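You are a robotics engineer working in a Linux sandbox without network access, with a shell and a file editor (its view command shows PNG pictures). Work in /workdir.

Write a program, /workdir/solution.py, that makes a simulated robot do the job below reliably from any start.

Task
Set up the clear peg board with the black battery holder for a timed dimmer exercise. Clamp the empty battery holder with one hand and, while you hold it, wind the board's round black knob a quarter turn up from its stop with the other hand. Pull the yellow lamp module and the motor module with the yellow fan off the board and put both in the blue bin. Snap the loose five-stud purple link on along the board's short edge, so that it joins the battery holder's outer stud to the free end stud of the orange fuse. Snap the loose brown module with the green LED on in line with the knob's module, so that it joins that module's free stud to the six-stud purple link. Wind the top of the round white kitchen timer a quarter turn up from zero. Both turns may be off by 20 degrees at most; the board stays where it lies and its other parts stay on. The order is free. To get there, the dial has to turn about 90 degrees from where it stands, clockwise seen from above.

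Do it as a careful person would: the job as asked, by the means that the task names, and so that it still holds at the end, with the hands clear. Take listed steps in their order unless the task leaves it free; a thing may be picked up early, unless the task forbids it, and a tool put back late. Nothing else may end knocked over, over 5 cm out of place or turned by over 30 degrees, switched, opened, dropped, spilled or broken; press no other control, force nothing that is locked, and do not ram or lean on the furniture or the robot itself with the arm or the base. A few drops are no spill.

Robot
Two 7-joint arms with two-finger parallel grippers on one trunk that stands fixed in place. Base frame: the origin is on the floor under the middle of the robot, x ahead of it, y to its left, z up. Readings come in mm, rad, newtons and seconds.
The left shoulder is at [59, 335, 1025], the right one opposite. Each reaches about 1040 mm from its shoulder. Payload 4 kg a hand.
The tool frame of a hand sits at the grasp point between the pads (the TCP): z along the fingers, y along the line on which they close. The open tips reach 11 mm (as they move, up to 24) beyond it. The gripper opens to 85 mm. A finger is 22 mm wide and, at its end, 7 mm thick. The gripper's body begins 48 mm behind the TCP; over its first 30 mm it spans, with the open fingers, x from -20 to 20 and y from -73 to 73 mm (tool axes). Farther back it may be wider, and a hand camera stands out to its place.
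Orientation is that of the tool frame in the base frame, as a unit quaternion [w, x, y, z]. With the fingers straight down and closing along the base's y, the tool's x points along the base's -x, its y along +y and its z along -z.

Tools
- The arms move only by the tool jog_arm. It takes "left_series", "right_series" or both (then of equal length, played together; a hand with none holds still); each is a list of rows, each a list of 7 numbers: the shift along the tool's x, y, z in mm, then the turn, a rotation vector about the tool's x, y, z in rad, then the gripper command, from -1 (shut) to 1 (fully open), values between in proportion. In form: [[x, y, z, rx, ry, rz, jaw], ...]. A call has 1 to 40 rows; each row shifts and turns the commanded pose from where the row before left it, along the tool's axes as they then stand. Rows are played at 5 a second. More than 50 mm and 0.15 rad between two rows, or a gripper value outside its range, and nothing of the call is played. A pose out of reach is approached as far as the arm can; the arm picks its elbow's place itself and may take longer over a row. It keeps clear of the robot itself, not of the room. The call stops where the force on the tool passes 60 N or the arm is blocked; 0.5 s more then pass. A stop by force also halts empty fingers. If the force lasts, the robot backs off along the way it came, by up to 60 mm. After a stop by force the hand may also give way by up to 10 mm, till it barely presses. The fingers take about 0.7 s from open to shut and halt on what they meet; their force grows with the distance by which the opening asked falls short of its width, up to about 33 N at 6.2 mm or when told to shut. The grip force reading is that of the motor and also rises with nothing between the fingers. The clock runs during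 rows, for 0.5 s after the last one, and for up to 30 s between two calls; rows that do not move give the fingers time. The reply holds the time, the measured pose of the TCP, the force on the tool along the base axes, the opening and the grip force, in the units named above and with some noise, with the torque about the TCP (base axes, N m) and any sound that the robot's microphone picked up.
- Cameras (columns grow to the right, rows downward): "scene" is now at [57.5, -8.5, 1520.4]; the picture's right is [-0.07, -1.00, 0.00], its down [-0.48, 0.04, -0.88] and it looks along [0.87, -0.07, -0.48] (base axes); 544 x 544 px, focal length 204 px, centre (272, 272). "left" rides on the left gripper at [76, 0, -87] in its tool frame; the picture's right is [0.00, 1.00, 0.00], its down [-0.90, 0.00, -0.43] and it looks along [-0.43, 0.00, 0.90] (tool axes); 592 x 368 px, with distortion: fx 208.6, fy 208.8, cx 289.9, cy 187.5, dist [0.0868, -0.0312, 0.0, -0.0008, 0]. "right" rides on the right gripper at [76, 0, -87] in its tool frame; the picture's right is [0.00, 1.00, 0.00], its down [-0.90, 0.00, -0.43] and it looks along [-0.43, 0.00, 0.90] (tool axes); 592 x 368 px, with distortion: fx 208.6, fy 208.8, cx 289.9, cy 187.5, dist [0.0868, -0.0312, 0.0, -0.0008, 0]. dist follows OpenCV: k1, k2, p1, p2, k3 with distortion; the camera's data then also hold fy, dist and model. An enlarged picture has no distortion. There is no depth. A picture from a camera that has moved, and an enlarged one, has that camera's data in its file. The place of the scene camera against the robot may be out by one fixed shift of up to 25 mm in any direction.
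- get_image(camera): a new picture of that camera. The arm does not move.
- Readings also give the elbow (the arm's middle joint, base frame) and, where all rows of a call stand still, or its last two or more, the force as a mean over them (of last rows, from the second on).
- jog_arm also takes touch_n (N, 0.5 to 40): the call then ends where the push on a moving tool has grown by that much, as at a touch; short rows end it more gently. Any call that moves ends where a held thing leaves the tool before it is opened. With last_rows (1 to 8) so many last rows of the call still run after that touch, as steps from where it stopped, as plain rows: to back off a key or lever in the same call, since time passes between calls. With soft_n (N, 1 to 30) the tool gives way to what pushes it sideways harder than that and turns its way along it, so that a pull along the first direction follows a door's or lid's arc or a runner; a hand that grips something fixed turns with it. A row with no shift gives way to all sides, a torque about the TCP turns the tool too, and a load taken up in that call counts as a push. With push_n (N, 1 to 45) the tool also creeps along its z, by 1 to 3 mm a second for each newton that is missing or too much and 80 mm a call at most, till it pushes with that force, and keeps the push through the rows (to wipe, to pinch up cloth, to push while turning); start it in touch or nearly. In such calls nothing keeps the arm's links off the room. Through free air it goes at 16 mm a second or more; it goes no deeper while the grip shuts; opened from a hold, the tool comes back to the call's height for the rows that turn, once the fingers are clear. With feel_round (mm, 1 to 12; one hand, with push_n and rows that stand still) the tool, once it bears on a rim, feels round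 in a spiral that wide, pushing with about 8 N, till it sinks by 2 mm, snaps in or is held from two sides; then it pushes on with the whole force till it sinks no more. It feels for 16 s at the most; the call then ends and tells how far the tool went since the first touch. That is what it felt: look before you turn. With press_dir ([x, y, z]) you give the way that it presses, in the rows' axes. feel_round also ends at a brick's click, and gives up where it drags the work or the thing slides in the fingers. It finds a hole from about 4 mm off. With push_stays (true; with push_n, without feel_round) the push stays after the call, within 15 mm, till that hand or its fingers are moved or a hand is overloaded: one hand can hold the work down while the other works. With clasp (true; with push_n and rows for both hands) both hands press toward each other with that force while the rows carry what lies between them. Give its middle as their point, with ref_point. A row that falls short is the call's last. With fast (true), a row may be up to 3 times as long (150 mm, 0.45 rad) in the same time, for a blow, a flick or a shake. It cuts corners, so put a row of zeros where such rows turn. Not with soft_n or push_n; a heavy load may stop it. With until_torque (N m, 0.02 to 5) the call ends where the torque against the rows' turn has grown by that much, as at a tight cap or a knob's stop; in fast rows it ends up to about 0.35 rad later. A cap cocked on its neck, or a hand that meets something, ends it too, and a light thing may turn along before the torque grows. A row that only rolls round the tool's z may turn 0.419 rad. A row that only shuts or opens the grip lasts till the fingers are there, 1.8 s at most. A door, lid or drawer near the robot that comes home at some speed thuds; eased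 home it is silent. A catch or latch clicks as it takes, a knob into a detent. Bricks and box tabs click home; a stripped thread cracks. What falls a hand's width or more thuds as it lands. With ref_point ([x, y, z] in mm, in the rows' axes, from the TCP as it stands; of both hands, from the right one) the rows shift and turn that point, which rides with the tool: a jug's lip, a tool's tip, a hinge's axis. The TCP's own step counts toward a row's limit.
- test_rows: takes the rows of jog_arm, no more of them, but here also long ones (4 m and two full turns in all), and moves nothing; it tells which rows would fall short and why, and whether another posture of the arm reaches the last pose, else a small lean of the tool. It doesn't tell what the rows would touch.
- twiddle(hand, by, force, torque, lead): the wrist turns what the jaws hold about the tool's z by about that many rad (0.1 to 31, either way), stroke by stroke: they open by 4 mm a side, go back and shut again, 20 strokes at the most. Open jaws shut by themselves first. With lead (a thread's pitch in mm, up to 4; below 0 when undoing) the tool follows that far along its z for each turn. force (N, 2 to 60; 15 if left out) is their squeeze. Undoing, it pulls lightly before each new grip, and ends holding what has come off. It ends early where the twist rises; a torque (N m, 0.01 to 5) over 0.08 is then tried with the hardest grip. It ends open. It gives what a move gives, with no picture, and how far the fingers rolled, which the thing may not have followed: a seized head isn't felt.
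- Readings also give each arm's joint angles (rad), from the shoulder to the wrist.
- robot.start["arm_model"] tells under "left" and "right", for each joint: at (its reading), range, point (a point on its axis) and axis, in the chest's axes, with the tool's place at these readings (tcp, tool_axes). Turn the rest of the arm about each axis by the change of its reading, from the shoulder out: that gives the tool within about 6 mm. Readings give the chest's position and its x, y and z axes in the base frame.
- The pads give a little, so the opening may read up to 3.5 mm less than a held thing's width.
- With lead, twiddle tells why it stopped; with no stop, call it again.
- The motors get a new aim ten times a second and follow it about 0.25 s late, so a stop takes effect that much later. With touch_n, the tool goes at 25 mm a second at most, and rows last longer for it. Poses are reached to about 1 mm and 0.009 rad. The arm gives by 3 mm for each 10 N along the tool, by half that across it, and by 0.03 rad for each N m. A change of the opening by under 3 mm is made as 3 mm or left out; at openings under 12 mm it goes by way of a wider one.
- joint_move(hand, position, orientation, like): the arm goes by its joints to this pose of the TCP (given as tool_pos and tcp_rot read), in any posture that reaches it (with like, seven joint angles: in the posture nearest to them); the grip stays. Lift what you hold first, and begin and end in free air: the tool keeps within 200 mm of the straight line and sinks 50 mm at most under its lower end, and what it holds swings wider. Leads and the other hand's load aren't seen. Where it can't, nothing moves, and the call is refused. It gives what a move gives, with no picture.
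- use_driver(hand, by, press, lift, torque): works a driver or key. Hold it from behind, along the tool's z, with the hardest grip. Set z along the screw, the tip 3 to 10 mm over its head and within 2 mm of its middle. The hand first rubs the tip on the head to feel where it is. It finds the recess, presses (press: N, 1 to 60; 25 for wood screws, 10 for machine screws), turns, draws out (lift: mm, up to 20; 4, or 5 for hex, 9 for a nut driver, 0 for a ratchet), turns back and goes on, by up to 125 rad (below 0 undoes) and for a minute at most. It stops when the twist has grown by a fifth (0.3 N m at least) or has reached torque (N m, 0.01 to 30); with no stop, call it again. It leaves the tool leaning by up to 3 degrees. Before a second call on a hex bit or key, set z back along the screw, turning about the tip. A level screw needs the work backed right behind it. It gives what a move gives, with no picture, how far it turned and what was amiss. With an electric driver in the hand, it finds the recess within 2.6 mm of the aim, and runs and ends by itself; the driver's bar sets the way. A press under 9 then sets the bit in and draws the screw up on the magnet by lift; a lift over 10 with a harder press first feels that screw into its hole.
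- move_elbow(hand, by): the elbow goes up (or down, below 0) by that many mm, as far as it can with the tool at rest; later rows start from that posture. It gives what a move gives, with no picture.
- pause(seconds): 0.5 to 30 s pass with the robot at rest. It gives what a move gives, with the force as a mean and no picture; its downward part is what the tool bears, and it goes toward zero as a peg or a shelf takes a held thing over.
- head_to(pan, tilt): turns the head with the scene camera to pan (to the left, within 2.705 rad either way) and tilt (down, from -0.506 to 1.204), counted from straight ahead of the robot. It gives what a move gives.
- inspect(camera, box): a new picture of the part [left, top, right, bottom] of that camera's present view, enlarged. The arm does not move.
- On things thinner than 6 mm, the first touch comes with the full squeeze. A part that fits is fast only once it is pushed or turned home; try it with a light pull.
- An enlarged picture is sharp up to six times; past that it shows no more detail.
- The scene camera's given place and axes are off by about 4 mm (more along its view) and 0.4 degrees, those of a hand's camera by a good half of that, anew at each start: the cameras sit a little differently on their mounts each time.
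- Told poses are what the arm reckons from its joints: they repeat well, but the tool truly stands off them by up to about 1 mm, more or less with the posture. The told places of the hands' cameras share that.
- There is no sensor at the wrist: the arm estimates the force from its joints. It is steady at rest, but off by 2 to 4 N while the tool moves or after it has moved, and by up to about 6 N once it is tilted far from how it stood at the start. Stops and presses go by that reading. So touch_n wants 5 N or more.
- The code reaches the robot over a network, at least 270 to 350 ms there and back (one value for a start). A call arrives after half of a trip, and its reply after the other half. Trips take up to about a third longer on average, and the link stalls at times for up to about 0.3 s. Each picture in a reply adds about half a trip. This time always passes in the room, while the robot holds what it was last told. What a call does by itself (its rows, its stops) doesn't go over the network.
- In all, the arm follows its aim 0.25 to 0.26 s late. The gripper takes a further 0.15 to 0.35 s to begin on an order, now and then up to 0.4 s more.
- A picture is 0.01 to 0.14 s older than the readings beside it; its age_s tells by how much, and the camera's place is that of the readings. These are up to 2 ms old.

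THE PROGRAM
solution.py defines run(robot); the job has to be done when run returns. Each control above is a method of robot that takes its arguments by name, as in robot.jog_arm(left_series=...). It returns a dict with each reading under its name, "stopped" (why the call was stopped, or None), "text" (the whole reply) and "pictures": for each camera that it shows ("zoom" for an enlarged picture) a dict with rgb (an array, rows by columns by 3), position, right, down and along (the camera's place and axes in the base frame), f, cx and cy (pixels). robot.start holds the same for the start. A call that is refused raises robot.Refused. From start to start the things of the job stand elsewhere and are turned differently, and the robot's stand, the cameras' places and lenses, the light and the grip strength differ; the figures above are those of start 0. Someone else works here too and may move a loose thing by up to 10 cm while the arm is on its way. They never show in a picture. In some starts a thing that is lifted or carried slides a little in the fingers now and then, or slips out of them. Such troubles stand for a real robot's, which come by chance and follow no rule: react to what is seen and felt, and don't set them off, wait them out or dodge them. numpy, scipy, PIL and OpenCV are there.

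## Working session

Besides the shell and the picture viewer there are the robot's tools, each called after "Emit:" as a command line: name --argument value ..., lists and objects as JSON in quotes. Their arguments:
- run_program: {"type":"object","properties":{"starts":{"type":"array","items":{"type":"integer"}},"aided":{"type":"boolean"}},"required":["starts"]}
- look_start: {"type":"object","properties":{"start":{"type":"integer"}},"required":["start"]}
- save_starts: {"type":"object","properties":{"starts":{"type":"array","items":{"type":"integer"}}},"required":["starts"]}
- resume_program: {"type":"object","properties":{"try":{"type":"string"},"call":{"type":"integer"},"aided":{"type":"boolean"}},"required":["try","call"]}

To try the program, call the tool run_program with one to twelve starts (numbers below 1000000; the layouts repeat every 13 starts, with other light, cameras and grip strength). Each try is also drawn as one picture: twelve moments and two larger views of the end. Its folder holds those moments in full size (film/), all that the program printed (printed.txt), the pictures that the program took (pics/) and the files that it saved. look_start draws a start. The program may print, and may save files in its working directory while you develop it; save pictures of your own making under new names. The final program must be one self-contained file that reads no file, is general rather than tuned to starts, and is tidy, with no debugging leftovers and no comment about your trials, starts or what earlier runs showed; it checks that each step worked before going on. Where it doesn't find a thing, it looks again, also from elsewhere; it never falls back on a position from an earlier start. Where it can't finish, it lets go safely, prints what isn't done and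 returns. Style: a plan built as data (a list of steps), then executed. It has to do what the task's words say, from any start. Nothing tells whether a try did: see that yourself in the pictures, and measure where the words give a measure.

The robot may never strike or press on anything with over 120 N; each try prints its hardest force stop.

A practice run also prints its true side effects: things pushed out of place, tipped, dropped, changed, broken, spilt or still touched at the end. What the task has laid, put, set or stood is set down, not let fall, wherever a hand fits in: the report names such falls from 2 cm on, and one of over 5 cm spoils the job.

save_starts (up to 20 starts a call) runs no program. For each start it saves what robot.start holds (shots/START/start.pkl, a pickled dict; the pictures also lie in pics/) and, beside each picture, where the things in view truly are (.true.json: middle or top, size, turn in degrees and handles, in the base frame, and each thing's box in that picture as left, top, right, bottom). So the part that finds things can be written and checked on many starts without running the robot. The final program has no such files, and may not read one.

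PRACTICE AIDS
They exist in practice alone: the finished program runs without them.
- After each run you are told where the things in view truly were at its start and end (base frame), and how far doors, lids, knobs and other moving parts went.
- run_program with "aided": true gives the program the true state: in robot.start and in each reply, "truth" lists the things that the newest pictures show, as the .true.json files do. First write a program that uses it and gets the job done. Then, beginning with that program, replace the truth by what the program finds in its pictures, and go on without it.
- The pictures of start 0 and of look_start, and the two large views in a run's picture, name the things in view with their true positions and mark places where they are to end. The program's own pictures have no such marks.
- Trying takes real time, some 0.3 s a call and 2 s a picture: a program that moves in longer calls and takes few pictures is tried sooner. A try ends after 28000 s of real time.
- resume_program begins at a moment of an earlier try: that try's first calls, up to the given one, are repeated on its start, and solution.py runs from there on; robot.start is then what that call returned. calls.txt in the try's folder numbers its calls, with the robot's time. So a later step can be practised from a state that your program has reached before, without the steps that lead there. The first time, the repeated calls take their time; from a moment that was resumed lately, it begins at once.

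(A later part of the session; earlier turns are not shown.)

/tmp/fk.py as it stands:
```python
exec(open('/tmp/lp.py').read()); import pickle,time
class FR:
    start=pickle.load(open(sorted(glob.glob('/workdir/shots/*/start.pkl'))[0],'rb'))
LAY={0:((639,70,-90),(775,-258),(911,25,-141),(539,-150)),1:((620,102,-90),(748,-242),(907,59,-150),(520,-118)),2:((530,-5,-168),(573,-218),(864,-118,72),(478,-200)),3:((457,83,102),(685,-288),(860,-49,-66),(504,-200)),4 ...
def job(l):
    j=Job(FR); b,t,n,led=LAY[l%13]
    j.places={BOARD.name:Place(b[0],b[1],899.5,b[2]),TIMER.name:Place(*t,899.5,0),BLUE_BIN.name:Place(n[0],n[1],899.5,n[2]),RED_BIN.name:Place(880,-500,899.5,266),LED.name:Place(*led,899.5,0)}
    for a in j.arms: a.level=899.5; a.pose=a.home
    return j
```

Emit:
run_program --starts '[6015,7001,7041,4011,4012,7030,7024,7049,7016,7017,7020,7058]'

```text
start 6015: the program ran to its end; ended at 492 s after 218 calls; force stops 0; side effects: none; picture: runs/077_start6015/film.png
truly, at the start (base frame, mm): battery holder middle [580.0, 251.0, 915.0], turned -90.0 degrees; dimmer knob middle [476.0, 111.0, 924.0], turned to 0.0 degrees (shut 0.0, open 270.0); lamp module middle [532.0, 167.0, 928.0], turned -90.0 degrees; spares bin middle [829.0, -56.0, 962.0], turned 31.0 degrees; fan motor middle [533.0, 55.0, 929.0], turned -90.0 degrees; practice board middle [532.0, 153.0, 904.0], turned -90.0 degrees; dial middle [613.0, -91.0, 948.0], turned to 0.0 degrees (shut 0.0, open 355.0); fan middle [533.0, 55.0, 950.0], turned to -0.0 degrees (shut 0.0, open 360.0); green led module middle [520.0, -100.0, 906.0], turned 0.0 degrees; fan key middle [477.0, 55.0, 920.0], slid to -0.0 (shut 0.0, open 3.0); medium link middle [448.0, 83.0,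 917.0], turned -90.0 degrees; push key module middle [477.0, 55.0, 911.0], turned -90.0 degrees; dimmer module middle [476.0, 111.0, 911.0], turned -90.0 degrees; magnifying glass middle [498.0, 630.0, 909.0], turned -80.0 degrees; kitchen timer middle [613.0, -91.0, 917.0], turned 101.0 degrees; battery middle [576.0, -228.0, 911.0], turned 0.0 degrees
truly, at the end (base frame, mm): battery holder middle [582.0, 248.0, 915.0], turned -90.0 degrees; dimmer knob middle [477.0, 108.0, 924.0], turned to 91.5 degrees (shut 0.0, open 270.0); lamp module middle [853.0, -34.0, 920.0], turned 89.0 degrees; spares bin middle [829.0, -56.0, 962.0], turned 31.0 degrees; fan motor middle [862.0, -84.0, 921.0], turned 98.0 degrees; practice board middle [533.0, 150.0, 904.0], turned -90.0 degrees; dial middle [613.0, -93.0, 948.0], turned to 93.0 degrees (shut 0.0, open 355.0); magnifying glass middle [498.0, 630.0, 909.0], turned -80.0 degrees; fuse module middle [449.0, 248.0, 910.0], turned -90.0 degrees; five-stud link middle [505.0, 276.0, 917.0], turned 90.0 degrees; battery middle [570.0, -342.0, 911.0], turned -4.0 degrees; medium link middle [449.0, 192.0, 917.0], turned -90.0 degrees; microfibre cloth middle [554.0, -666.0, 903.0], its own corners [[383.0, -502.0, 903.0], [392.0, -826.0, 904.0], [715.0, -823.0, 903.0], [706.0, -500.0, 905.0]], 100% lying open; battery middle [586.0, -304.0, 911.0], turned 2.0 degrees; battery tray middle [578.0, -285.0, 910.0], turned 0.0 degrees; battery middle [585.0, -266.0, 911.0], turned 2.0 degrees
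truly, parts that move: dimmer knob turns from 0 (shut) to 270 (open) degrees: 0 at the start, 0 to 91.5 on the way, 91.5 at the end; dial turns from 0 (shut) to 355 (open) degrees: 0 at the start, 0 to 94.3 on the way, 93 at the end; fan turns from 0 (shut) to 360 (open) degrees: -0 at the start, -10.5 to 0.3 on the way, -10.5 at the end; fan key slides from 0 (shut) to 3 (open) mm: -0 at the start, -0 to -0 on the way, -0 at the end; lamp switch slides from 0 (shut) to 6 (open) mm: 0 at the start, 0 to 0 on the way, 0 at the end; front bay spring slides from 0 (shut) to 3 (open) mm: -0 at the start, -0 to -0 on the way, -0 at the end; back bay spring slides from 0 (shut) to 3 (open) mm: -0 at the start, -0 to -0 on the way, -0 at the end; left side bench drawer slides from 0 (shut) to 415 (open) mm: 0 at the start, 0 to 0 on the way, 0 at the end
492 All steps are done.
sounds P@142 P@208 S@358 S@409

start 7001: the program ran to its end; ended at 568 s after 263 calls; force stops 0; side effects: none; picture: runs/077_start7001/film.png
truly, at the start (base frame, mm): battery holder middle [555.0, 1.0, 915.0], turned 177.0 degrees; dimmer knob middle [419.0, 112.0, 924.0], turned to 0.0 degrees (shut 0.0, open 270.0); lamp module middle [473.0, 53.0, 928.0], turned 178.0 degrees; spares bin middle [781.0, -115.0, 962.0], turned 176.0 degrees; fan motor middle [361.0, 58.0, 929.0], turned 178.0 degrees; practice board middle [459.0, 54.0, 904.0], turned 178.0 degrees; dial middle [599.0, -367.0, 948.0], turned to 0.0 degrees (shut 0.0, open 355.0); fan middle [361.0, 58.0, 950.0], turned to -0.0 degrees (shut 0.0, open 360.0); green led module middle [402.0, -150.0, 906.0], turned 0.0 degrees; fan key middle [364.0, 114.0, 920.0], slid to -0.0 (shut 0.0, open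 3.0); medium link middle [393.0, 141.0, 917.0], turned 178.0 degrees; push key module middle [364.0, 114.0, 911.0], turned 178.0 degrees; dimmer module middle [419.0, 112.0, 911.0], turned 178.0 degrees; battery middle [458.0, -278.0, 911.0], turned 0.0 degrees; lamp switch module middle [475.0, 109.0, 910.0], turned 178.0 degrees; six-stud link middle [430.0, 27.0, 910.0], turned 178.0 degrees
truly, at the end (base frame, mm): battery holder middle [558.0, 1.0, 915.0], turned 178.0 degrees; dimmer knob middle [422.0, 111.0, 924.0], turned to 91.7 degrees (shut 0.0, open 270.0); lamp module middle [794.0, -118.0, 920.0], turned 111.0 degrees; spares bin middle [781.0, -115.0, 962.0], turned 176.0 degrees; fan motor middle [800.0, -62.0, 921.0], turned -61.0 degrees; practice board middle [462.0, 53.0, 904.0], turned 178.0 degrees; dial middle [602.0, -368.0, 948.0], turned to 88.8 degrees (shut 0.0, open 355.0); battery middle [452.0, -392.0, 911.0], turned -4.0 degrees; battery middle [468.0, -354.0, 911.0], turned 2.0 degrees; battery tray middle [460.0, -335.0, 910.0], turned 0.0 degrees; battery middle [467.0, -316.0, 911.0], turned 2.0 degrees; magnifying glass middle [448.0, 680.0, 909.0], turned -80.0 degrees; battery middle [458.0, -278.0, 911.0], turned 0.0 degrees; microfibre cloth middle [504.0, -616.0, 903.0], its own corners [[333.0, -452.0, 903.0], [342.0, -776.0, 904.0], [665.0, -773.0, 903.0], [656.0, -450.0, 905.0]], 100% lying open; kitchen timer middle [602.0, -368.0, 917.0], turned -73.0 degrees; medium link middle [395.0, 139.0, 917.0], turned 178.0 degrees
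truly, parts that move: dimmer knob turns from 0 (shut) to 270 (open) degrees: 0 at the start, 0 to 91.7 on the way, 91.7 at the end; dial turns from 0 (shut) to 355 (open) degrees: 0 at the start, 0 to 89.9 on the way, 88.8 at the end; fan turns from 0 (shut) to 360 (open) degrees: -0 at the start, -0.3 to -0 on the way, -0.3 at the end; fan key slides from 0 (shut) to 3 (open) mm: -0 at the start, -0 to -0 on the way, -0 at the end; lamp switch slides from 0 (shut) to 6 (open) mm: 0 at the start, 0 to 0 on the way, 0 at the end; front bay spring slides from 0 (shut) to 3 (open) mm: -0 at the start, -0 to -0 on the way, -0 at the end; right side bench drawer slides from 0 (shut) to 415 (open) mm: 0 at the start, 0 to 0 on the way, 0 at the end; back bay spring slides from 0 (shut) to 3 (open) mm: -0 at the start, -0 to -0 on the way, -0 at the end
287 the knob stands at 74 degrees
568 All steps are done.
sounds P@140 P@197 P@269 S@317 S@427 S@474

start 7041: the program ran to its end; ended at 487 s after 212 calls; force stops 0; side effects: none; picture: runs/077_start7041/film.png
truly, at the start (base frame, mm): battery holder middle [573.0, 273.0, 915.0], turned -93.0 degrees; dimmer knob middle [462.0, 138.0, 924.0], turned to 0.0 degrees (shut 0.0, open 270.0); lamp module middle [521.0, 191.0, 928.0], turned -93.0 degrees; spares bin middle [911.0, 1.0, 962.0], turned -67.0 degrees; fan motor middle [515.0, 79.0, 929.0], turned -93.0 degrees; practice board middle [520.0, 177.0, 904.0], turned -93.0 degrees; dial middle [644.0, -70.0, 948.0], turned to 0.0 degrees (shut 0.0, open 355.0); medium link middle [438.0, 223.0, 917.0], turned -93.0 degrees; fuse module middle [441.0, 279.0, 910.0], turned -93.0 degrees; medium link middle [433.0, 111.0, 917.0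], turned -93.0 degrees; lamp switch module middle [465.0, 194.0, 910.0], turned -93.0 degrees; green led module middle [520.0, -92.0, 906.0], turned 0.0 degrees; dimmer module middle [462.0, 138.0, 911.0], turned -93.0 degrees; fan middle [515.0, 79.0, 950.0], turned to -0.0 degrees (shut 0.0, open 360.0); fan key middle [459.0, 82.0, 920.0], slid to -0.0 (shut 0.0, open 3.0); push key module middle [459.0, 82.0, 911.0], turned -93.0 degrees
truly, at the end (base frame, mm): battery holder middle [575.0, 271.0, 915.0], turned -93.0 degrees; dimmer knob middle [464.0, 136.0, 924.0], turned to 97.5 degrees (shut 0.0, open 270.0); lamp module middle [831.0, -21.0, 919.0], turned 113.0 degrees; spares bin middle [911.0, 1.0, 962.0], turned -68.0 degrees; fan motor middle [893.0, -3.0, 918.0], turned -176.0 degrees; practice board middle [521.0, 175.0, 904.0], turned -93.0 degrees; dial middle [643.0, -74.0, 948.0], turned to 90.4 degrees (shut 0.0, open 355.0); fuse module middle [442.0, 277.0, 910.0], turned -93.0 degrees; magnifying glass middle [498.0, 630.0, 909.0], turned -80.0 degrees; five-stud link middle [499.0, 302.0, 917.0], turned 87.0 degrees; medium link middle [440.0, 221.0, 917.0], turned -93.0 degrees; battery middle [570.0, -334.0, 911.0], turned -4.0 degrees; lamp switch module middle [466.0, 192.0, 910.0], turned -93.0 degrees; microfibre cloth middle [554.0, -666.0, 903.0], its own corners [[383.0, -502.0, 903.0], [392.0, -826.0, 904.0], [715.0, -823.0, 903.0], [706.0, -500.0, 905.0]], 100% lying open; battery middle [586.0, -296.0, 911.0], turned 2.0 degrees; battery tray middle [578.0, -277.0, 910.0], turned 0.0 degrees
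truly, parts that move: dimmer knob turns from 0 (shut) to 270 (open) degrees: 0 at the start, 0 to 97.5 on the way, 97.5 at the end; dial turns from 0 (shut) to 355 (open) degrees: 0 at the start, 0 to 91.7 on the way, 90.4 at the end; fan turns from 0 (shut) to 360 (open) degrees: -0 at the start, -28.6 to -0 on the way, -28.6 at the end; fan key slides from 0 (shut) to 3 (open) mm: -0 at the start, -0 to -0 on the way, -0 at the end; lamp switch slides from 0 (shut) to 6 (open) mm: 0 at the start, 0 to 0 on the way, 0 at the end; back bay spring slides from 0 (shut) to 3 (open) mm: -0 at the start, -0 to -0 on the way, -0 at the end; front bay spring slides from 0 (shut) to 3 (open) mm: -0 at the start, -0 to -0 on the way, -0 at the end; left side bench drawer slides from 0 (shut) to 415 (open) mm: 0 at the start, 0 to 0 on the way, 0 at the end
487 All steps are done.
sounds P@152 P@221 S@357 S@404

start 4011: the program ran to its end; ended at 561 s after 255 calls; force stops 0; side effects: none; picture: runs/077_start4011/film.png
truly, at the start (base frame, mm): battery holder middle [555.0, 1.0, 915.0], turned 177.0 degrees; dimmer knob middle [419.0, 112.0, 924.0], turned to 0.0 degrees (shut 0.0, open 270.0); lamp module middle [473.0, 53.0, 928.0], turned 178.0 degrees; spares bin middle [781.0, -115.0, 962.0], turned 176.0 degrees; fan motor middle [361.0, 58.0, 929.0], turned 178.0 degrees; practice board middle [459.0, 54.0, 904.0], turned 178.0 degrees; dial middle [599.0, -367.0, 948.0], turned to 0.0 degrees (shut 0.0, open 355.0); fan middle [361.0, 58.0, 950.0], turned to -0.0 degrees (shut 0.0, open 360.0); fan key middle [364.0, 114.0, 920.0], slid to -0.0 (shut 0.0, open 3.0); medium link middle [393.0, 141.0, 917.0], turned 178.0 degrees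; push key module middle [364.0, 114.0, 911.0], turned 178.0 degrees; green led module middle [402.0, -150.0, 906.0], turned 0.0 degrees; dimmer module middle [419.0, 112.0, 911.0], turned 178.0 degrees; lamp switch module middle [475.0, 109.0, 910.0], turned 178.0 degrees; medium link middle [505.0, 136.0, 917.0], turned 178.0 degrees; battery middle [458.0, -278.0, 911.0], turned 0.0 degrees
truly, at the end (base frame, mm): battery holder middle [549.0, -1.0, 915.0], turned 177.0 degrees; dimmer knob middle [414.0, 110.0, 924.0], turned to 88.5 degrees (shut 0.0, open 270.0); lamp module middle [800.0, -125.0, 920.0], turned 97.0 degrees; spares bin middle [781.0, -115.0, 962.0], turned 176.0 degrees; fan motor middle [801.0, -73.0, 921.0], turned -67.0 degrees; practice board middle [453.0, 52.0, 904.0], turned 177.0 degrees; dial middle [600.0, -366.0, 948.0], turned to 90.8 degrees (shut 0.0, open 355.0); battery middle [452.0, -392.0, 911.0], turned -4.0 degrees; battery middle [468.0, -354.0, 911.0], turned 2.0 degrees; battery tray middle [460.0, -335.0, 910.0], turned 0.0 degrees; battery middle [467.0, -316.0, 911.0], turned 2.0 degrees; magnifying glass middle [448.0, 680.0, 909.0], turned -80.0 degrees; battery middle [458.0, -278.0, 911.0], turned 0.0 degrees; microfibre cloth middle [504.0, -616.0, 903.0], its own corners [[333.0, -452.0, 903.0], [342.0, -776.0, 904.0], [665.0, -773.0, 903.0], [656.0, -450.0, 905.0]], 100% lying open; kitchen timer middle [600.0, -366.0, 917.0], turned -72.0 degrees; medium link middle [387.0, 139.0, 917.0], turned 177.0 degrees
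truly, parts that move: dimmer knob turns from 0 (shut) to 270 (open) degrees: 0 at the start, 0 to 88.6 on the way, 88.5 at the end; dial turns from 0 (shut) to 355 (open) degrees: 0 at the start, 0 to 91.9 on the way, 90.8 at the end; fan turns from 0 (shut) to 360 (open) degrees: -0 at the start, -0.3 to -0 on the way, -0.3 at the end; fan key slides from 0 (shut) to 3 (open) mm: -0 at the start, -0 to -0 on the way, -0 at the end; lamp switch slides from 0 (shut) to 6 (open) mm: 0 at the start, 0 to 0 on the way, 0 at the end; front bay spring slides from 0 (shut) to 3 (open) mm: -0 at the start, -0 to -0 on the way, -0 at the end; right side bench drawer slides from 0 (shut) to 415 (open) mm: 0 at the start, 0 to 0 on the way, 0 at the end; back bay spring slides from 0 (shut) to 3 (open) mm: -0 at the start, -0 to -0 on the way, -0 at the end
287 the knob stands at 46 degrees
561 All steps are done.
sounds P@140 P@199 P@269 S@318 S@426 S@476

start 4012: the program ran to its end; ended at 997 s after 557 calls; force stops 0; side effects: fan motor was dropped, not set down; fan motor was let fall 10 cm into its place; picture: runs/077_start4012/film.png
truly, at the start (base frame, mm): battery holder middle [573.0, 273.0, 915.0], turned -93.0 degrees; dimmer knob middle [462.0, 138.0, 924.0], turned to 0.0 degrees (shut 0.0, open 270.0); lamp module middle [521.0, 191.0, 928.0], turned -93.0 degrees; spares bin middle [911.0, 1.0, 962.0], turned -67.0 degrees; fan motor middle [515.0, 79.0, 929.0], turned -93.0 degrees; practice board middle [520.0, 177.0, 904.0], turned -93.0 degrees; dial middle [644.0, -70.0, 948.0], turned to 0.0 degrees (shut 0.0, open 355.0); medium link middle [438.0, 223.0, 917.0], turned -93.0 degrees; fan middle [515.0, 79.0, 950.0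], turned to -0.0 degrees (shut 0.0, open 360.0); medium link middle [433.0, 111.0, 917.0], turned -93.0 degrees; fuse module middle [441.0, 279.0, 910.0], turned -93.0 degrees; lamp switch module middle [465.0, 194.0, 910.0], turned -93.0 degrees; fan key middle [459.0, 82.0, 920.0], slid to -0.0 (shut 0.0, open 3.0); green led module middle [520.0, -92.0, 906.0], turned 0.0 degrees; dimmer module middle [462.0, 138.0, 911.0], turned -93.0 degrees; push key module middle [459.0, 82.0, 911.0], turned -93.0 degrees
truly, at the end (base frame, mm): battery holder middle [575.0, 271.0, 915.0], turned -93.0 degrees; dimmer knob middle [463.0, 137.0, 924.0], turned to 92.3 degrees (shut 0.0, open 270.0); lamp module middle [832.0, 8.0, 913.0], turned 75.0 degrees; spares bin middle [911.0, 1.0, 962.0], turned -67.0 degrees; fan motor middle [903.0, -39.0, 918.0], turned -94.0 degrees; practice board middle [521.0, 176.0, 904.0], turned -93.0 degrees; dial middle [643.0, -73.0, 948.0], turned to 91.5 degrees (shut 0.0, open 355.0); fuse module middle [442.0, 278.0, 910.0], turned -93.0 degrees; magnifying glass middle [498.0, 630.0, 909.0], turned -80.0 degrees; five-stud link middle [499.0, 303.0, 917.0], turned 87.0 degrees; medium link middle [439.0, 222.0, 917.0], turned -93.0 degrees; battery middle [570.0, -334.0, 911.0], turned -4.0 degrees; lamp switch module middle [466.0, 192.0, 910.0], turned -93.0 degrees; microfibre cloth middle [554.0, -666.0, 903.0], its own corners [[383.0, -502.0, 903.0], [392.0, -826.0, 904.0], [715.0, -823.0, 903.0], [706.0, -500.0, 905.0]], 100% lying open; battery middle [586.0, -296.0, 911.0], turned 2.0 degrees; battery tray middle [578.0, -277.0, 910.0], turned 0.0 degrees
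truly, parts that move: dimmer knob turns from 0 (shut) to 270 (open) degrees: 0 at the start, 0 to 92.3 on the way, 92.3 at the end; dial turns from 0 (shut) to 355 (open) degrees: 0 at the start, 0 to 92.8 on the way, 91.5 at the end; fan turns from 0 (shut) to 360 (open) degrees: -0 at the start, -208.6 to -0 on the way, -208.6 at the end; fan key slides from 0 (shut) to 3 (open) mm: -0 at the start, -0 to -0 on the way, -0 at the end; lamp switch slides from 0 (shut) to 6 (open) mm: 0 at the start, 0 to 0 on the way, 0 at the end; back bay spring slides from 0 (shut) to 3 (open) mm: -0 at the start, -0 to -0 on the way, -0 at the end; front bay spring slides from 0 (shut) to 3 (open) mm: -0 at the start, -0 to -0 on the way, -0 at the end; left side bench drawer slides from 0 (shut) to 415 (open) mm: 0 at the start, 0 to 0 on the way, 0 at the end
241 the fan module slipped out of the fingers
315 no hand can get at the fan module
417 no hand can get at the fan module
500 no hand can get at the fan module
574 no hand can get at the fan module
652 no hand can get at the fan module
731 no hand can get at the fan module
997 Not done: put the fan module in the blue bin
sounds P@150 P@221 S@865 S@913

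start 7030: the program ran to its end; ended at 492 s after 225 calls; force stops 0; side effects: none; picture: runs/077_start7030/film.png
truly, at the start (base frame, mm): battery holder middle [564.0, 70.0, 915.0], turned 159.0 degrees; dimmer knob middle [471.0, 218.0, 924.0], turned to 0.0 degrees (shut 0.0, open 270.0); lamp module middle [503.0, 146.0, 928.0], turned 159.0 degrees; spares bin middle [797.0, 186.0, 962.0], turned -4.0 degrees; fan motor middle [399.0, 187.0, 929.0], turned 159.0 degrees; practice board middle [490.0, 151.0, 904.0], turned 159.0 degrees; dial middle [815.0, 4.0, 948.0], turned to 0.0 degrees (shut 0.0, open 355.0); green led module middle [470.0, -57.0, 906.0], turned 0.0 degrees; fan middle [399.0, 187.0, 950.0], turned to -0.0 degrees (shut 0.0, open 360.0); battery middle [526.0, -185.0, 911.0], turned 0.0 degrees; fan key middle [419.0, 239.0, 920.0], slid to -0.0 (shut 0.0, open 3.0); push key module middle [419.0, 239.0, 911.0], turned 159.0 degrees; six-stud link middle [454.0, 135.0, 910.0], turned 159.0 degrees; battery middle [535.0, -223.0, 911.0], turned 2.0 degrees; medium link middle [455.0, 255.0, 917.0], turned 159.0 degrees; dimmer module middle [471.0, 218.0, 911.0], turned 159.0 degrees
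truly, at the end (base frame, mm): battery holder middle [568.0, 70.0, 915.0], turned 159.0 degrees; dimmer knob middle [475.0, 218.0, 924.0], turned to 92.0 degrees (shut 0.0, open 270.0); lamp module middle [819.0, 186.0, 920.0], turned -97.0 degrees; spares bin middle [797.0, 186.0, 962.0], turned -4.0 degrees; fan motor middle [818.0, 133.0, 921.0], turned -108.0 degrees; practice board middle [494.0, 151.0, 904.0], turned 159.0 degrees; dial middle [817.0, 3.0, 948.0], turned to 91.1 degrees (shut 0.0, open 355.0); magnifying glass middle [448.0, 630.0, 909.0], turned -80.0 degrees; fan key middle [422.0, 238.0, 920.0], slid to -0.0 (shut 0.0, open 3.0); medium link middle [459.0, 254.0, 917.0], turned 159.0 degrees; push key module middle [422.0, 238.0, 911.0], turned 159.0 degrees; battery middle [520.0, -299.0, 911.0], turned -4.0 degrees; microfibre cloth middle [504.0, -666.0, 903.0], its own corners [[333.0, -502.0, 903.0], [342.0, -826.0, 904.0], [665.0, -823.0, 903.0], [656.0, -500.0, 905.0]], 100% lying open; dimmer module middle [475.0, 218.0, 911.0], turned 159.0 degrees; battery middle [536.0, -261.0, 911.0], turned 2.0 degrees; battery tray middle [528.0, -242.0, 910.0], turned 0.0 degrees
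truly, parts that move: dimmer knob turns from 0 (shut) to 270 (open) degrees: 0 at the start, 0 to 92 on the way, 92 at the end; dial turns from 0 (shut) to 355 (open) degrees: 0 at the start, 0 to 92.5 on the way, 91.1 at the end; fan turns from 0 (shut) to 360 (open) degrees: -0 at the start, -0 to -0 on the way, -0 at the end; fan key slides from 0 (shut) to 3 (open) mm: -0 at the start, -0 to -0 on the way, -0 at the end; lamp switch slides from 0 (shut) to 6 (open) mm: 0 at the start, 0 to 0 on the way, 0 at the end; front bay spring slides from 0 (shut) to 3 (open) mm: -0 at the start, -0 to -0 on the way, -0 at the end; back bay spring slides from 0 (shut) to 3 (open) mm: -0 at the start, -0 to -0 on the way, -0 at the end; left side bench drawer slides from 0 (shut) to 415 (open) mm: 0 at the start, 0 to 0 on the way, 0 at the end
492 All steps are done.
sounds P@140 P@197 S@348 S@413

start 7024: the program ran to its end; ended at 539 s after 237 calls; force stops 0; side effects: none; picture: runs/077_start7024/film.png
truly, at the start (base frame, mm): battery holder middle [429.0, 131.0, 915.0], turned -44.0 degrees; dimmer knob middle [459.0, -42.0, 924.0], turned to 0.0 degrees (shut 0.0, open 270.0); lamp module middle [457.0, 38.0, 928.0], turned -43.0 degrees; spares bin middle [870.0, -93.0, 962.0], turned -160.0 degrees; fan motor middle [538.0, -39.0, 929.0], turned -43.0 degrees; practice board middle [467.0, 28.0, 904.0], turned -43.0 degrees; dial middle [747.0, -395.0, 948.0], turned to 0.0 degrees (shut 0.0, open 355.0); fuse module middle [338.0, 35.0, 910.0], turned -43.0 degrees; medium link middle [379.0, -4.0, 917.0], turned -43.0 degrees; lamp switch module middle [418.0, -3.0, 910.0], turned -43.0 degrees; six-stud link middle [507.0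, 29.0, 910.0], turned -43.0 degrees; fan middle [538.0, -39.0, 950.0], turned to -0.0 degrees (shut 0.0, open 360.0); dimmer module middle [459.0, -42.0, 911.0], turned -43.0 degrees; medium link middle [460.0, -81.0, 917.0], turned -43.0 degrees; fan key middle [500.0, -80.0, 920.0], slid to -0.0 (shut 0.0, open 3.0); push key module middle [500.0, -80.0, 911.0], turned -43.0 degrees
truly, at the end (base frame, mm): battery holder middle [430.0, 130.0, 915.0], turned -43.0 degrees; dimmer knob middle [462.0, -42.0, 924.0], turned to 90.2 degrees (shut 0.0, open 270.0); lamp module middle [899.0, -51.0, 920.0], turned 49.0 degrees; spares bin middle [870.0, -93.0, 962.0], turned -160.0 degrees; fan motor middle [901.0, -114.0, 920.0], turned 103.0 degrees; practice board middle [469.0, 28.0, 904.0], turned -43.0 degrees; dial middle [747.0, -396.0, 948.0], turned to 92.5 degrees (shut 0.0, open 355.0); magnifying glass middle [448.0, 580.0, 909.0], turned -80.0 degrees; battery middle [581.0, -492.0, 911.0], turned -4.0 degrees; battery middle [597.0, -454.0, 911.0], turned 2.0 degrees; battery tray middle [589.0, -435.0, 910.0], turned 0.0 degrees; battery middle [596.0, -416.0, 911.0], turned 2.0 degrees; battery middle [587.0, -378.0, 911.0], turned 0.0 degrees; microfibre cloth middle [504.0, -716.0, 903.0], its own corners [[333.0, -552.0, 903.0], [342.0, -876.0, 904.0], [665.0, -873.0, 903.0], [656.0, -550.0, 905.0]], 100% lying open
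truly, parts that move: dimmer knob turns from 0 (shut) to 270 (open) degrees: 0 at the start, 0 to 90.2 on the way, 90.2 at the end; dial turns from 0 (shut) to 355 (open) degrees: 0 at the start, 0 to 93.7 on the way, 92.5 at the end; fan turns from 0 (shut) to 360 (open) degrees: -0 at the start, -0 to 33 on the way, 33 at the end; fan key slides from 0 (shut) to 3 (open) mm: -0 at the start, -0 to -0 on the way, -0 at the end; front bay spring slides from 0 (shut) to 3 (open) mm: -0 at the start, -0 to -0 on the way, -0 at the end; lamp switch slides from 0 (shut) to 6 (open) mm: 0 at the start, 0 to 0 on the way, 0 at the end; back bay spring slides from 0 (shut) to 3 (open) mm: -0 at the start, -0 to -0 on the way, -0 at the end; left side bench drawer slides from 0 (shut) to 415 (open) mm: 0 at the start, 0 to 0 on the way, 0 at the end
539 All steps are done.
sounds P@150 P@217 P@290 S@349 S@397 S@454

start 7049: the program ran to its end; ended at 528 s after 227 calls; force stops 0; side effects: none; picture: runs/077_start7049/film.png
truly, at the start (base frame, mm): battery holder middle [430.0, -23.0, 915.0], turned 102.0 degrees; dimmer knob middle [503.0, 136.0, 924.0], turned to 0.0 degrees (shut 0.0, open 270.0); lamp module middle [460.0, 69.0, 928.0], turned 102.0 degrees; spares bin middle [860.0, -49.0, 962.0], turned -66.0 degrees; fan motor middle [436.0, 179.0, 929.0], turned 102.0 degrees; practice board middle [457.0, 83.0, 904.0], turned 102.0 degrees; dial middle [685.0, -288.0, 948.0], turned to 0.0 degrees (shut 0.0, open 355.0); fan middle [436.0, 179.0, 950.0], turned to -0.0 degrees (shut 0.0, open 360.0); six-stud link middle [424.0, 105.0, 910.0], turned 102.0 degrees; fan key middle [491.0, 191.0, 920.0], slid to -0.0 (shut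 0.0, open 3.0); push key module middle [491.0, 191.0, 911.0], turned 102.0 degrees; dimmer module middle [503.0, 136.0, 911.0], turned 102.0 degrees; medium link middle [524.0, 169.0, 917.0], turned 102.0 degrees; green led module middle [504.0, -200.0, 906.0], turned 0.0 degrees; lamp switch module middle [515.0, 81.0, 910.0], turned 102.0 degrees; medium link middle [548.0, 60.0, 917.0], turned 102.0 degrees
truly, at the end (base frame, mm): battery holder middle [431.0, -23.0, 915.0], turned 102.0 degrees; dimmer knob middle [504.0, 136.0, 924.0], turned to 91.1 degrees (shut 0.0, open 270.0); lamp module middle [847.0, -94.0, 920.0], turned 66.0 degrees; spares bin middle [860.0, -49.0, 962.0], turned -66.0 degrees; fan motor middle [917.0, -38.0, 926.0], turned -69.0 degrees; practice board middle [458.0, 83.0, 904.0], turned 102.0 degrees; dial middle [687.0, -286.0, 948.0], turned to 86.8 degrees (shut 0.0, open 355.0); magnifying glass middle [448.0, 630.0, 909.0], turned -80.0 degrees; battery middle [554.0, -442.0, 911.0], turned -4.0 degrees; battery middle [570.0, -404.0, 911.0], turned 2.0 degrees; battery tray middle [562.0, -385.0, 910.0], turned 0.0 degrees; battery middle [569.0, -366.0, 911.0], turned 2.0 degrees; microfibre cloth middle [504.0, -666.0, 903.0], its own corners [[333.0, -502.0, 903.0], [342.0, -826.0, 904.0], [665.0, -823.0, 903.0], [656.0, -500.0, 905.0]], 100% lying open; battery middle [560.0, -328.0, 911.0], turned 0.0 degrees; fan key middle [493.0, 191.0, 920.0], slid to -0.0 (shut 0.0, open 3.0); push key module middle [493.0, 191.0, 911.0], turned 102.0 degrees
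truly, parts that move: dimmer knob turns from 0 (shut) to 270 (open) degrees: 0 at the start, 0 to 91.1 on the way, 91.1 at the end; dial turns from 0 (shut) to 355 (open) degrees: 0 at the start, 0 to 88 on the way, 86.8 at the end; fan turns from 0 (shut) to 360 (open) degrees: -0 at the start, -0.2 to 0.1 on the way, -0.2 at the end; fan key slides from 0 (shut) to 3 (open) mm: -0 at the start, -0 to -0 on the way, -0 at the end; lamp switch slides from 0 (shut) to 6 (open) mm: 0 at the start, 0 to 0 on the way, -0 at the end; front bay spring slides from 0 (shut) to 3 (open) mm: -0 at the start, -0 to -0 on the way, -0 at the end; back bay spring slides from 0 (shut) to 3 (open) mm: -0 at the start, -0 to -0 on the way, -0 at the end; left side bench drawer slides from 0 (shut) to 415 (open) mm: 0 at the start, 0 to 0 on the way, 0 at the end
528 All steps are done.
sounds P@149 P@217 S@375 S@432

start 7016: the program ran to its end; ended at 513 s after 220 calls; force stops 0; side effects: lamp module was let fall 2 cm into its place; picture: runs/077_start7016/film.png
truly, at the start (base frame, mm): battery holder middle [580.0, 251.0, 915.0], turned -90.0 degrees; dimmer knob middle [476.0, 111.0, 924.0], turned to 0.0 degrees (shut 0.0, open 270.0); lamp module middle [532.0, 167.0, 928.0], turned -90.0 degrees; spares bin middle [829.0, -56.0, 962.0], turned 31.0 degrees; fan motor middle [533.0, 55.0, 929.0], turned -90.0 degrees; practice board middle [532.0, 153.0, 904.0], turned -90.0 degrees; dial middle [613.0, -91.0, 948.0], turned to 0.0 degrees (shut 0.0, open 355.0); green led module middle [520.0, -100.0, 906.0], turned 0.0 degrees; fan middle [533.0, 55.0, 950.0], turned to -0.0 degrees (shut 0.0, open 360.0); fan key middle [477.0, 55.0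, 920.0], slid to -0.0 (shut 0.0, open 3.0); push key module middle [477.0, 55.0, 911.0], turned -90.0 degrees; medium link middle [448.0, 83.0, 917.0], turned -90.0 degrees; magnifying glass middle [498.0, 630.0, 909.0], turned -80.0 degrees; battery middle [576.0, -228.0, 911.0], turned 0.0 degrees; kitchen timer middle [613.0, -91.0, 917.0], turned 101.0 degrees; dimmer module middle [476.0, 111.0, 911.0], turned -90.0 degrees
truly, at the end (base frame, mm): battery holder middle [579.0, 251.0, 915.0], turned -90.0 degrees; dimmer knob middle [476.0, 110.0, 924.0], turned to 94.7 degrees (shut 0.0, open 270.0); lamp module middle [844.0, -30.0, 920.0], turned 96.0 degrees; spares bin middle [829.0, -56.0, 962.0], turned 31.0 degrees; fan motor middle [854.0, -80.0, 932.0], turned 66.0 degrees; practice board middle [531.0, 153.0, 904.0], turned -90.0 degrees; dial middle [613.0, -95.0, 948.0], turned to 89.8 degrees (shut 0.0, open 355.0); magnifying glass middle [498.0, 630.0, 909.0], turned -80.0 degrees; fuse module middle [447.0, 250.0, 910.0], turned -90.0 degrees; five-stud link middle [503.0, 278.0, 917.0], turned 90.0 degrees; battery middle [570.0, -342.0, 911.0], turned -4.0 degrees; medium link middle [447.0, 194.0, 917.0], turned -90.0 degrees; microfibre cloth middle [554.0, -666.0, 903.0], its own corners [[383.0, -502.0, 903.0], [392.0, -826.0, 904.0], [715.0, -823.0, 903.0], [706.0, -500.0, 905.0]], 100% lying open; battery middle [586.0, -304.0, 911.0], turned 2.0 degrees; battery tray middle [578.0, -285.0, 910.0], turned 0.0 degrees; battery middle [585.0, -266.0, 911.0], turned 2.0 degrees
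truly, parts that move: dimmer knob turns from 0 (shut) to 270 (open) degrees: 0 at the start, 0 to 94.7 on the way, 94.7 at the end; dial turns from 0 (shut) to 355 (open) degrees: 0 at the start, 0 to 91.4 on the way, 89.8 at the end; fan turns from 0 (shut) to 360 (open) degrees: -0 at the start, -0 to 53.7 on the way, 53.7 at the end; fan key slides from 0 (shut) to 3 (open) mm: -0 at the start, -0 to -0 on the way, -0 at the end; lamp switch slides from 0 (shut) to 6 (open) mm: 0 at the start, 0 to 0 on the way, 0 at the end; back bay spring slides from 0 (shut) to 3 (open) mm: -0 at the start, -0 to -0 on the way, -0 at the end; front bay spring slides from 0 (shut) to 3 (open) mm: -0 at the start, -0 to -0 on the way, -0 at the end; left side bench drawer slides from 0 (shut) to 415 (open) mm: 0 at the start, 0 to 0 on the way, 0 at the end
513 All steps are done.
sounds P@146 P@214 P@288 S@328 S@374 S@427

start 7017: the program ran to its end; ended at 499 s after 215 calls; force stops 0; side effects: fan motor was let fall 2 cm into its place; picture: runs/077_start7017/film.png
truly, at the start (base frame, mm): battery holder middle [564.0, 70.0, 915.0], turned 159.0 degrees; dimmer knob middle [471.0, 218.0, 924.0], turned to 0.0 degrees (shut 0.0, open 270.0); lamp module middle [503.0, 146.0, 928.0], turned 159.0 degrees; spares bin middle [797.0, 186.0, 962.0], turned -4.0 degrees; fan motor middle [399.0, 187.0, 929.0], turned 159.0 degrees; practice board middle [490.0, 151.0, 904.0], turned 159.0 degrees; dial middle [815.0, 4.0, 948.0], turned to 0.0 degrees (shut 0.0, open 355.0); fan middle [399.0, 187.0, 950.0], turned to -0.0 degrees (shut 0.0, open 360.0); green led module middle [470.0, -57.0, 906.0], turned 0.0 degrees; fan key middle [419.0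, 239.0, 920.0], slid to -0.0 (shut 0.0, open 3.0); push key module middle [419.0, 239.0, 911.0], turned 159.0 degrees; medium link middle [455.0, 255.0, 917.0], turned 159.0 degrees; six-stud link middle [454.0, 135.0, 910.0], turned 159.0 degrees; battery middle [526.0, -185.0, 911.0], turned 0.0 degrees; dimmer module middle [471.0, 218.0, 911.0], turned 159.0 degrees; battery middle [535.0, -223.0, 911.0], turned 2.0 degrees
truly, at the end (base frame, mm): battery holder middle [565.0, 70.0, 915.0], turned 159.0 degrees; dimmer knob middle [473.0, 218.0, 924.0], turned to 82.5 degrees (shut 0.0, open 270.0); lamp module middle [820.0, 199.0, 920.0], turned -95.0 degrees; spares bin middle [797.0, 186.0, 962.0], turned -4.0 degrees; fan motor middle [821.0, 148.0, 921.0], turned -107.0 degrees; practice board middle [492.0, 151.0, 904.0], turned 159.0 degrees; dial middle [817.0, 3.0, 948.0], turned to 90.5 degrees (shut 0.0, open 355.0); magnifying glass middle [448.0, 630.0, 909.0], turned -80.0 degrees; medium link middle [458.0, 255.0, 917.0], turned 159.0 degrees; push key module middle [421.0, 239.0, 911.0], turned 159.0 degrees; battery middle [520.0, -299.0, 911.0], turned -4.0 degrees; microfibre cloth middle [504.0, -666.0, 903.0], its own corners [[333.0, -502.0, 903.0], [342.0, -826.0, 904.0], [665.0, -823.0, 903.0], [656.0, -500.0, 905.0]], 100% lying open; dimmer module middle [473.0, 218.0, 911.0], turned 159.0 degrees; battery middle [536.0, -261.0, 911.0], turned 2.0 degrees; battery tray middle [528.0, -242.0, 910.0], turned 0.0 degrees; green led module middle [453.0, 166.0, 918.0], turned -21.0 degrees
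truly, parts that move: dimmer knob turns from 0 (shut) to 270 (open) degrees: 0 at the start, 0 to 82.5 on the way, 82.5 at the end; dial turns from 0 (shut) to 355 (open) degrees: 0 at the start, 0 to 91.9 on the way, 90.5 at the end; fan turns from 0 (shut) to 360 (open) degrees: -0 at the start, -0 to -0 on the way, -0 at the end; fan key slides from 0 (shut) to 3 (open) mm: -0 at the start, -0 to -0 on the way, -0 at the end; lamp switch slides from 0 (shut) to 6 (open) mm: 0 at the start, 0 to 0 on the way, 0 at the end; front bay spring slides from 0 (shut) to 3 (open) mm: -0 at the start, -0 to -0 on the way, -0 at the end; back bay spring slides from 0 (shut) to 3 (open) mm: -0 at the start, -0 to -0 on the way, -0 at the end; left side bench drawer slides from 0 (shut) to 415 (open) mm: 0 at the start, 0 to 0 on the way, 0 at the end
499 All steps are done.
sounds P@148 P@210 S@348 S@415

start 7020: the program ran to its end; ended at 496 s after 220 calls; force stops 0; side effects: none; picture: runs/077_start7020/film.png
truly, at the start (base frame, mm): battery holder middle [688.0, 168.0, 915.0], turned -90.0 degrees; dimmer knob middle [583.0, 28.0, 924.0], turned to 0.0 degrees (shut 0.0, open 270.0); lamp module middle [639.0, 84.0, 928.0], turned -90.0 degrees; spares bin middle [911.0, 25.0, 962.0], turned -141.0 degrees; fan motor middle [639.0, -28.0, 929.0], turned -90.0 degrees; practice board middle [639.0, 70.0, 904.0], turned -90.0 degrees; dial middle [775.0, -258.0, 948.0], turned to 0.0 degrees (shut 0.0, open 355.0); green led module middle [539.0, -150.0, 906.0], turned 0.0 degrees; medium link middle [555.0, 0.0, 917.0], turned -90.0 degrees; fan key middle [583.0, -28.0, 920.0], slid to -0.0 (shut 0.0, open 3.0); push key module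 middle [583.0, -28.0, 911.0], turned -90.0 degrees; fan middle [639.0, -28.0, 950.0], turned to -0.0 degrees (shut 0.0, open 360.0); dimmer module middle [583.0, 28.0, 911.0], turned -90.0 degrees; magnifying glass middle [548.0, 680.0, 909.0], turned -80.0 degrees; medium link middle [555.0, 112.0, 917.0], turned -90.0 degrees; lamp switch module middle [583.0, 84.0, 910.0], turned -90.0 degrees
truly, at the end (base frame, mm): battery holder middle [689.0, 167.0, 915.0], turned -90.0 degrees; dimmer knob middle [584.0, 28.0, 924.0], turned to 85.1 degrees (shut 0.0, open 270.0); lamp module middle [855.0, 70.0, 913.0], turned 45.0 degrees; spares bin middle [911.0, 25.0, 962.0], turned -141.0 degrees; fan motor middle [907.0, 63.0, 932.0], turned 88.0 degrees; practice board middle [640.0, 69.0, 904.0], turned -90.0 degrees; dial middle [777.0, -260.0, 948.0], turned to 92.0 degrees (shut 0.0, open 355.0); battery middle [589.0, -392.0, 911.0], turned -4.0 degrees; magnifying glass middle [548.0, 680.0, 909.0], turned -80.0 degrees; battery middle [605.0, -354.0, 911.0], turned 2.0 degrees; battery tray middle [597.0, -335.0, 910.0], turned 0.0 degrees; battery middle [604.0, -316.0, 911.0], turned 2.0 degrees; microfibre cloth middle [604.0, -616.0, 903.0], its own corners [[433.0, -452.0, 903.0], [442.0, -776.0, 904.0], [765.0, -773.0, 903.0], [756.0, -450.0, 905.0]], 100% lying open; battery middle [595.0, -278.0, 911.0], turned 0.0 degrees
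truly, parts that move: dimmer knob turns from 0 (shut) to 270 (open) degrees: 0 at the start, 0 to 85.1 on the way, 85.1 at the end; dial turns from 0 (shut) to 355 (open) degrees: 0 at the start, 0 to 93.3 on the way, 92 at the end; fan key slides from 0 (shut) to 3 (open) mm: -0 at the start, -0 to -0 on the way, -0 at the end; fan turns from 0 (shut) to 360 (open) degrees: -0 at the start, -67.6 to -0 on the way, -67.6 at the end; lamp switch slides from 0 (shut) to 6 (open) mm: 0 at the start, 0 to 0 on the way, 0 at the end; front bay spring slides from 0 (shut) to 3 (open) mm: -0 at the start, -0 to -0 on the way, -0 at the end; back bay spring slides from 0 (shut) to 3 (open) mm: -0 at the start, -0 to -0 on the way, -0 at the end; left side bench drawer slides from 0 (shut) to 415 (open) mm: 0 at the start, 0 to 0 on the way, 0 at the end
496 All steps are done.
sounds P@143 P@207 P@278 S@316 S@362 S@410

start 7058: the program ran to its end; ended at 502 s after 217 calls; force stops 0; side effects: none; picture: runs/077_start7058/film.png
truly, at the start (base frame, mm): battery holder middle [605.0, 118.0, 915.0], turned -90.0 degrees; dimmer knob middle [500.0, -22.0, 924.0], turned to 0.0 degrees (shut 0.0, open 270.0); lamp module middle [556.0, 34.0, 928.0], turned -90.0 degrees; spares bin middle [904.0, 152.0, 962.0], turned -39.0 degrees; fan motor middle [556.0, -78.0, 929.0], turned -90.0 degrees; practice board middle [556.0, 20.0, 904.0], turned -90.0 degrees; dial middle [712.0, -218.0, 948.0], turned to 0.0 degrees (shut 0.0, open 355.0); fuse module middle [472.0, 118.0, 910.0], turned -90.0 degrees; medium link middle [472.0, -50.0, 917.0], turned -90.0 degrees; medium link middle [472.0, 62.0, 917.0], turned -90.0 degrees; green led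 module middle [456.0, -200.0, 906.0], turned 0.0 degrees; fan key middle [500.0, -78.0, 920.0], slid to -0.0 (shut 0.0, open 3.0); fan middle [556.0, -78.0, 950.0], turned to -0.0 degrees (shut 0.0, open 360.0); push key module middle [500.0, -78.0, 911.0], turned -90.0 degrees; dimmer module middle [500.0, -22.0, 911.0], turned -90.0 degrees; lamp switch module middle [500.0, 34.0, 910.0], turned -90.0 degrees
truly, at the end (base frame, mm): battery holder middle [606.0, 116.0, 915.0], turned -90.0 degrees; dimmer knob middle [501.0, -24.0, 924.0], turned to 93.5 degrees (shut 0.0, open 270.0); lamp module middle [842.0, 102.0, 913.0], turned 99.0 degrees; spares bin middle [904.0, 152.0, 962.0], turned -39.0 degrees; fan motor middle [901.0, 155.0, 918.0], turned -135.0 degrees; practice board middle [557.0, 18.0, 904.0], turned -90.0 degrees; dial middle [713.0, -218.0, 948.0], turned to 91.0 degrees (shut 0.0, open 355.0); battery middle [506.0, -442.0, 911.0], turned -4.0 degrees; battery middle [522.0, -404.0, 911.0], turned 2.0 degrees; battery tray middle [514.0, -385.0, 910.0], turned 0.0 degrees; battery middle [521.0, -366.0, 911.0], turned 2.0 degrees; magnifying glass middle [498.0, 630.0, 909.0], turned -80.0 degrees; battery middle [512.0, -328.0, 911.0], turned 0.0 degrees; microfibre cloth middle [554.0, -666.0, 903.0], its own corners [[383.0, -502.0, 903.0], [392.0, -826.0, 904.0], [715.0, -823.0, 903.0], [706.0, -500.0, 905.0]], 100% lying open
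truly, parts that move: dimmer knob turns from 0 (shut) to 270 (open) degrees: 0 at the start, 0 to 93.5 on the way, 93.5 at the end; dial turns from 0 (shut) to 355 (open) degrees: 0 at the start, 0 to 92.2 on the way, 91 at the end; fan key slides from 0 (shut) to 3 (open) mm: -0 at the start, -0 to -0 on the way, -0 at the end; fan turns from 0 (shut) to 360 (open) degrees: -0 at the start, -28.6 to -0 on the way, -28.6 at the end; lamp switch slides from 0 (shut) to 6 (open) mm: 0 at the start, 0 to 0 on the way, 0 at the end; front bay spring slides from 0 (shut) to 3 (open) mm: -0 at the start, -0 to -0 on the way, -0 at the end; back bay spring slides from 0 (shut) to 3 (open) mm: -0 at the start, -0 to -0 on the way, -0 at the end; left side bench drawer slides from 0 (shut) to 415 (open) mm: 0 at the start, 0 to 0 on the way, 0 at the end
502 All steps are done.
sounds P@153 P@216 S@362 S@412
```

```bash
cd /workdir; n=$(grep -n "slipped" runs/077_start4012/log.txt | head -1 | cut -d: -f1); sed -n "$((n-16)),$((n+1))p" runs/077_start4012/log.txt | cut -c1-250; grep "FIT_POSE" runs/077_start4012/log.txt | cut -c1-200 | head -8; cat /tmp/q50.py
```

```text
 79 203.5   jog l n=12  p=[ 516.7  178.9 1052.1] F=[ 1.1 -0.2 -0.5] w=32.0 g=0 q7=-0.01 sw=0.06  
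 80 203.5 MEASURE l peg board ok [520.4 175.  900.2 -93. ] truth None
 81 211.6   jog l n=30  p=[ 430.3   82.2 1044.2] F=[-0.9 -0.3 -0.8] w=32.0 g=0 q7=1.72 sw=0.07  
 82 212.8   jog l n=2  p=[429.9  83.1 993.6] F=[-0.5 -0.6 -0.5] w=32.0 g=0 q7=1.46 sw=0.11  
 83 214.0   jog l n=2  p=[443.7  80.8 977.8] F=[-0.4 -0.8  0.1] w=32.0 g=0 q7=1.40 sw=0.14  
 84 217.0   jog l n=11 {'touch_n': 8.0} p=[474.1  80.  938.8] F=[-1.2  0.  -0.4] w=32.0 g=0 q7=1.24 sw=0.17  
 85 218.8   jog l n=2  p=[474.   78.9 939.1] F=[-1.5 -0.3  0.5] w=22.2 g=44 q7=1.24 sw=0.17  
 86 220.9   jog l n=6  p=[474.2  79.7 963.5] F=[-0.1 -0.5 -1.2] w=22.2 g=43 q7=1.38 sw=0.16  ['heard: pop']
 87 222.2   jog l n=3  p=[442.9  81.2 978.8] F=[ 1.1 -0.3 -1.2] w=22.2 g=43 q7=1.41 sw=0.14  
 87 222.2 WAY_INTO_BIN ('left', 15.4, array([886.9, -40.2, 987.8]))
 88 225.9   jog l n=7  p=[635.8  32.9 978.3] F=[-1.4 -1.5 -0.4] w=22.2 g=44 q7=1.81 sw=0.28  
 89 233.3   jog l n=30  p=[ 827.4  -16.1 1124.2] F=[-0.1 -1.  -0.5] w=22.2 g=43 q7=-0.10 sw=0.24  
 90 233.3 MEASURE l blue bin ok [912.5   0.  900.2 292.5] truth None
 91 237.2   jog l n=27 {'touch_n': 8.0} p=[ 855.1  -26.8 1062.3] F=[-0.5 -1.3 -0.5] w=0.0 g=35 q7=-0.10 sw=0.23 14 (left hand): the held thing left the tool; the commanded  
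 92 239.1   jog l n=2  p=[ 855.2  -26.7 1062.5] F=[-0.4 -0.6 -0.6] w=30.8 g=0 q7=-0.10 sw=0.24  
 93 241.2   jog l n=6  p=[ 827.   -16.3 1123.8] F=[-1.2 -1.2  0.1] w=30.8 g=0 q7=-0.10 sw=0.23  
 93 241.2 PRINT put the fan module in the blue bin: the fan module slipped out of the fingers
 94 246.6   jog l n=23  p=[ 300.1  470.1 1179.6] F=[ 0.3 -2.1 -1.6] w=30.8 g=0 q7=0.52 sw=0.04  
140 301.9 FIT_POSE (4, 0.44, array([795.1, -16.3, 900.2,   7.5]), array([803.7, -64.6, 948.5]), 86, 73, None)
192 373.0 FIT_POSE (4, -0.17, array([604.6,  75.2, 900.2,  -4.5]), array([540.6, 104.3, 907.7]), 49, -4, None)
202 403.0 FIT_POSE (4, 0.45, array([829.6, -94.3, 900.2,  39. ]), array([801.1, -59.7, 949. ]), 86, 20, None)
257 482.4 FIT_POSE (4, 0.45, array([825.1, -83.8, 900.2,  39. ]), array([800.9, -59.4, 949. ]), 85, 25, None)
311 562.1 FIT_POSE (4, 0.41, array([825.1, -85.3, 900.2,  39. ]), array([804.5, -64.7, 948.2]), 83, 50, None)
365 635.7 FIT_POSE (4, 0.45, array([807.1, -43.3, 900.2,   7.5]), array([790.9, -34.2, 948.7]), 86, 10, None)
420 715.0 FIT_POSE (4, 0.44, array([825.1, -83.8, 900.2,  39. ]), array([801.1, -59.5, 948.9]), 85, 24, None)
exec(open('/tmp/fk.py').read())
def show(run,i,part,out='/tmp/a.png',verbose=True):
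    F=pickle.load(open('/workdir/runs/%s/fits.pkl'%run,'rb'))
    s=F[i]; V=[View(dict(p,rgb=p['rgb'].astype(np.float32)),m) for p,m in s['views']]
    sc,P=fit_pose(V,part,Place(*s['rough'])); print(sc,P.at,P.axes[:,2],P.point([0,0,16]),s['truth'] and s['truth']['centre'])
    for f in part.faces if verbose else []:
        pts=P.point(f.points.reshape(-1,3)); row=[]
        for v in V:
            rgb,_=v.sample(pts[None]); c=colours(rgb)[f.colour].mean(); ray=v.position-P.at; ray/=np.linalg.norm(ray)
            fa=1 if f.normal is None else float(ramp(P.axes@f.normal@ray,0,0.4))
            row.append('%.2f x%.1f %s'%(c,fa,np.median(rgb[0],axis=0).astype(int)) if fa>0 else '-')
        print(f.colour,f.weight,f.normal,row)
    ims=[]
    for v in V:
        im=np.clip(v.rgb,0,255).astype(np.uint8).copy(); c=v.pixels(P.point([0,0,12])).astype(int); r=int(70*v.picture['f']/np.linalg.norm(v.position-P.at))
        k=400/(2*r); M=np.array([[k,0,200-k*c[0]],[0,k,200-k*c[1]]]); o=cv2.warpAffine(im,M,(400,400))
        for q in v.pixels(P.point(np.vstack(part.shape))): cv2.circle(o,tuple((M@[*q,1]).astype(int).tolist()),2,(255,0,0),-1)
        ims.append(o)
    cv2.imwrite(out,np.hstack(ims)[...,::-1])
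if __name__=='__main__' and len(sys.argv)>1: show(sys.argv[1],int(sys.argv[2]),globals()[sys.argv[3]])
```

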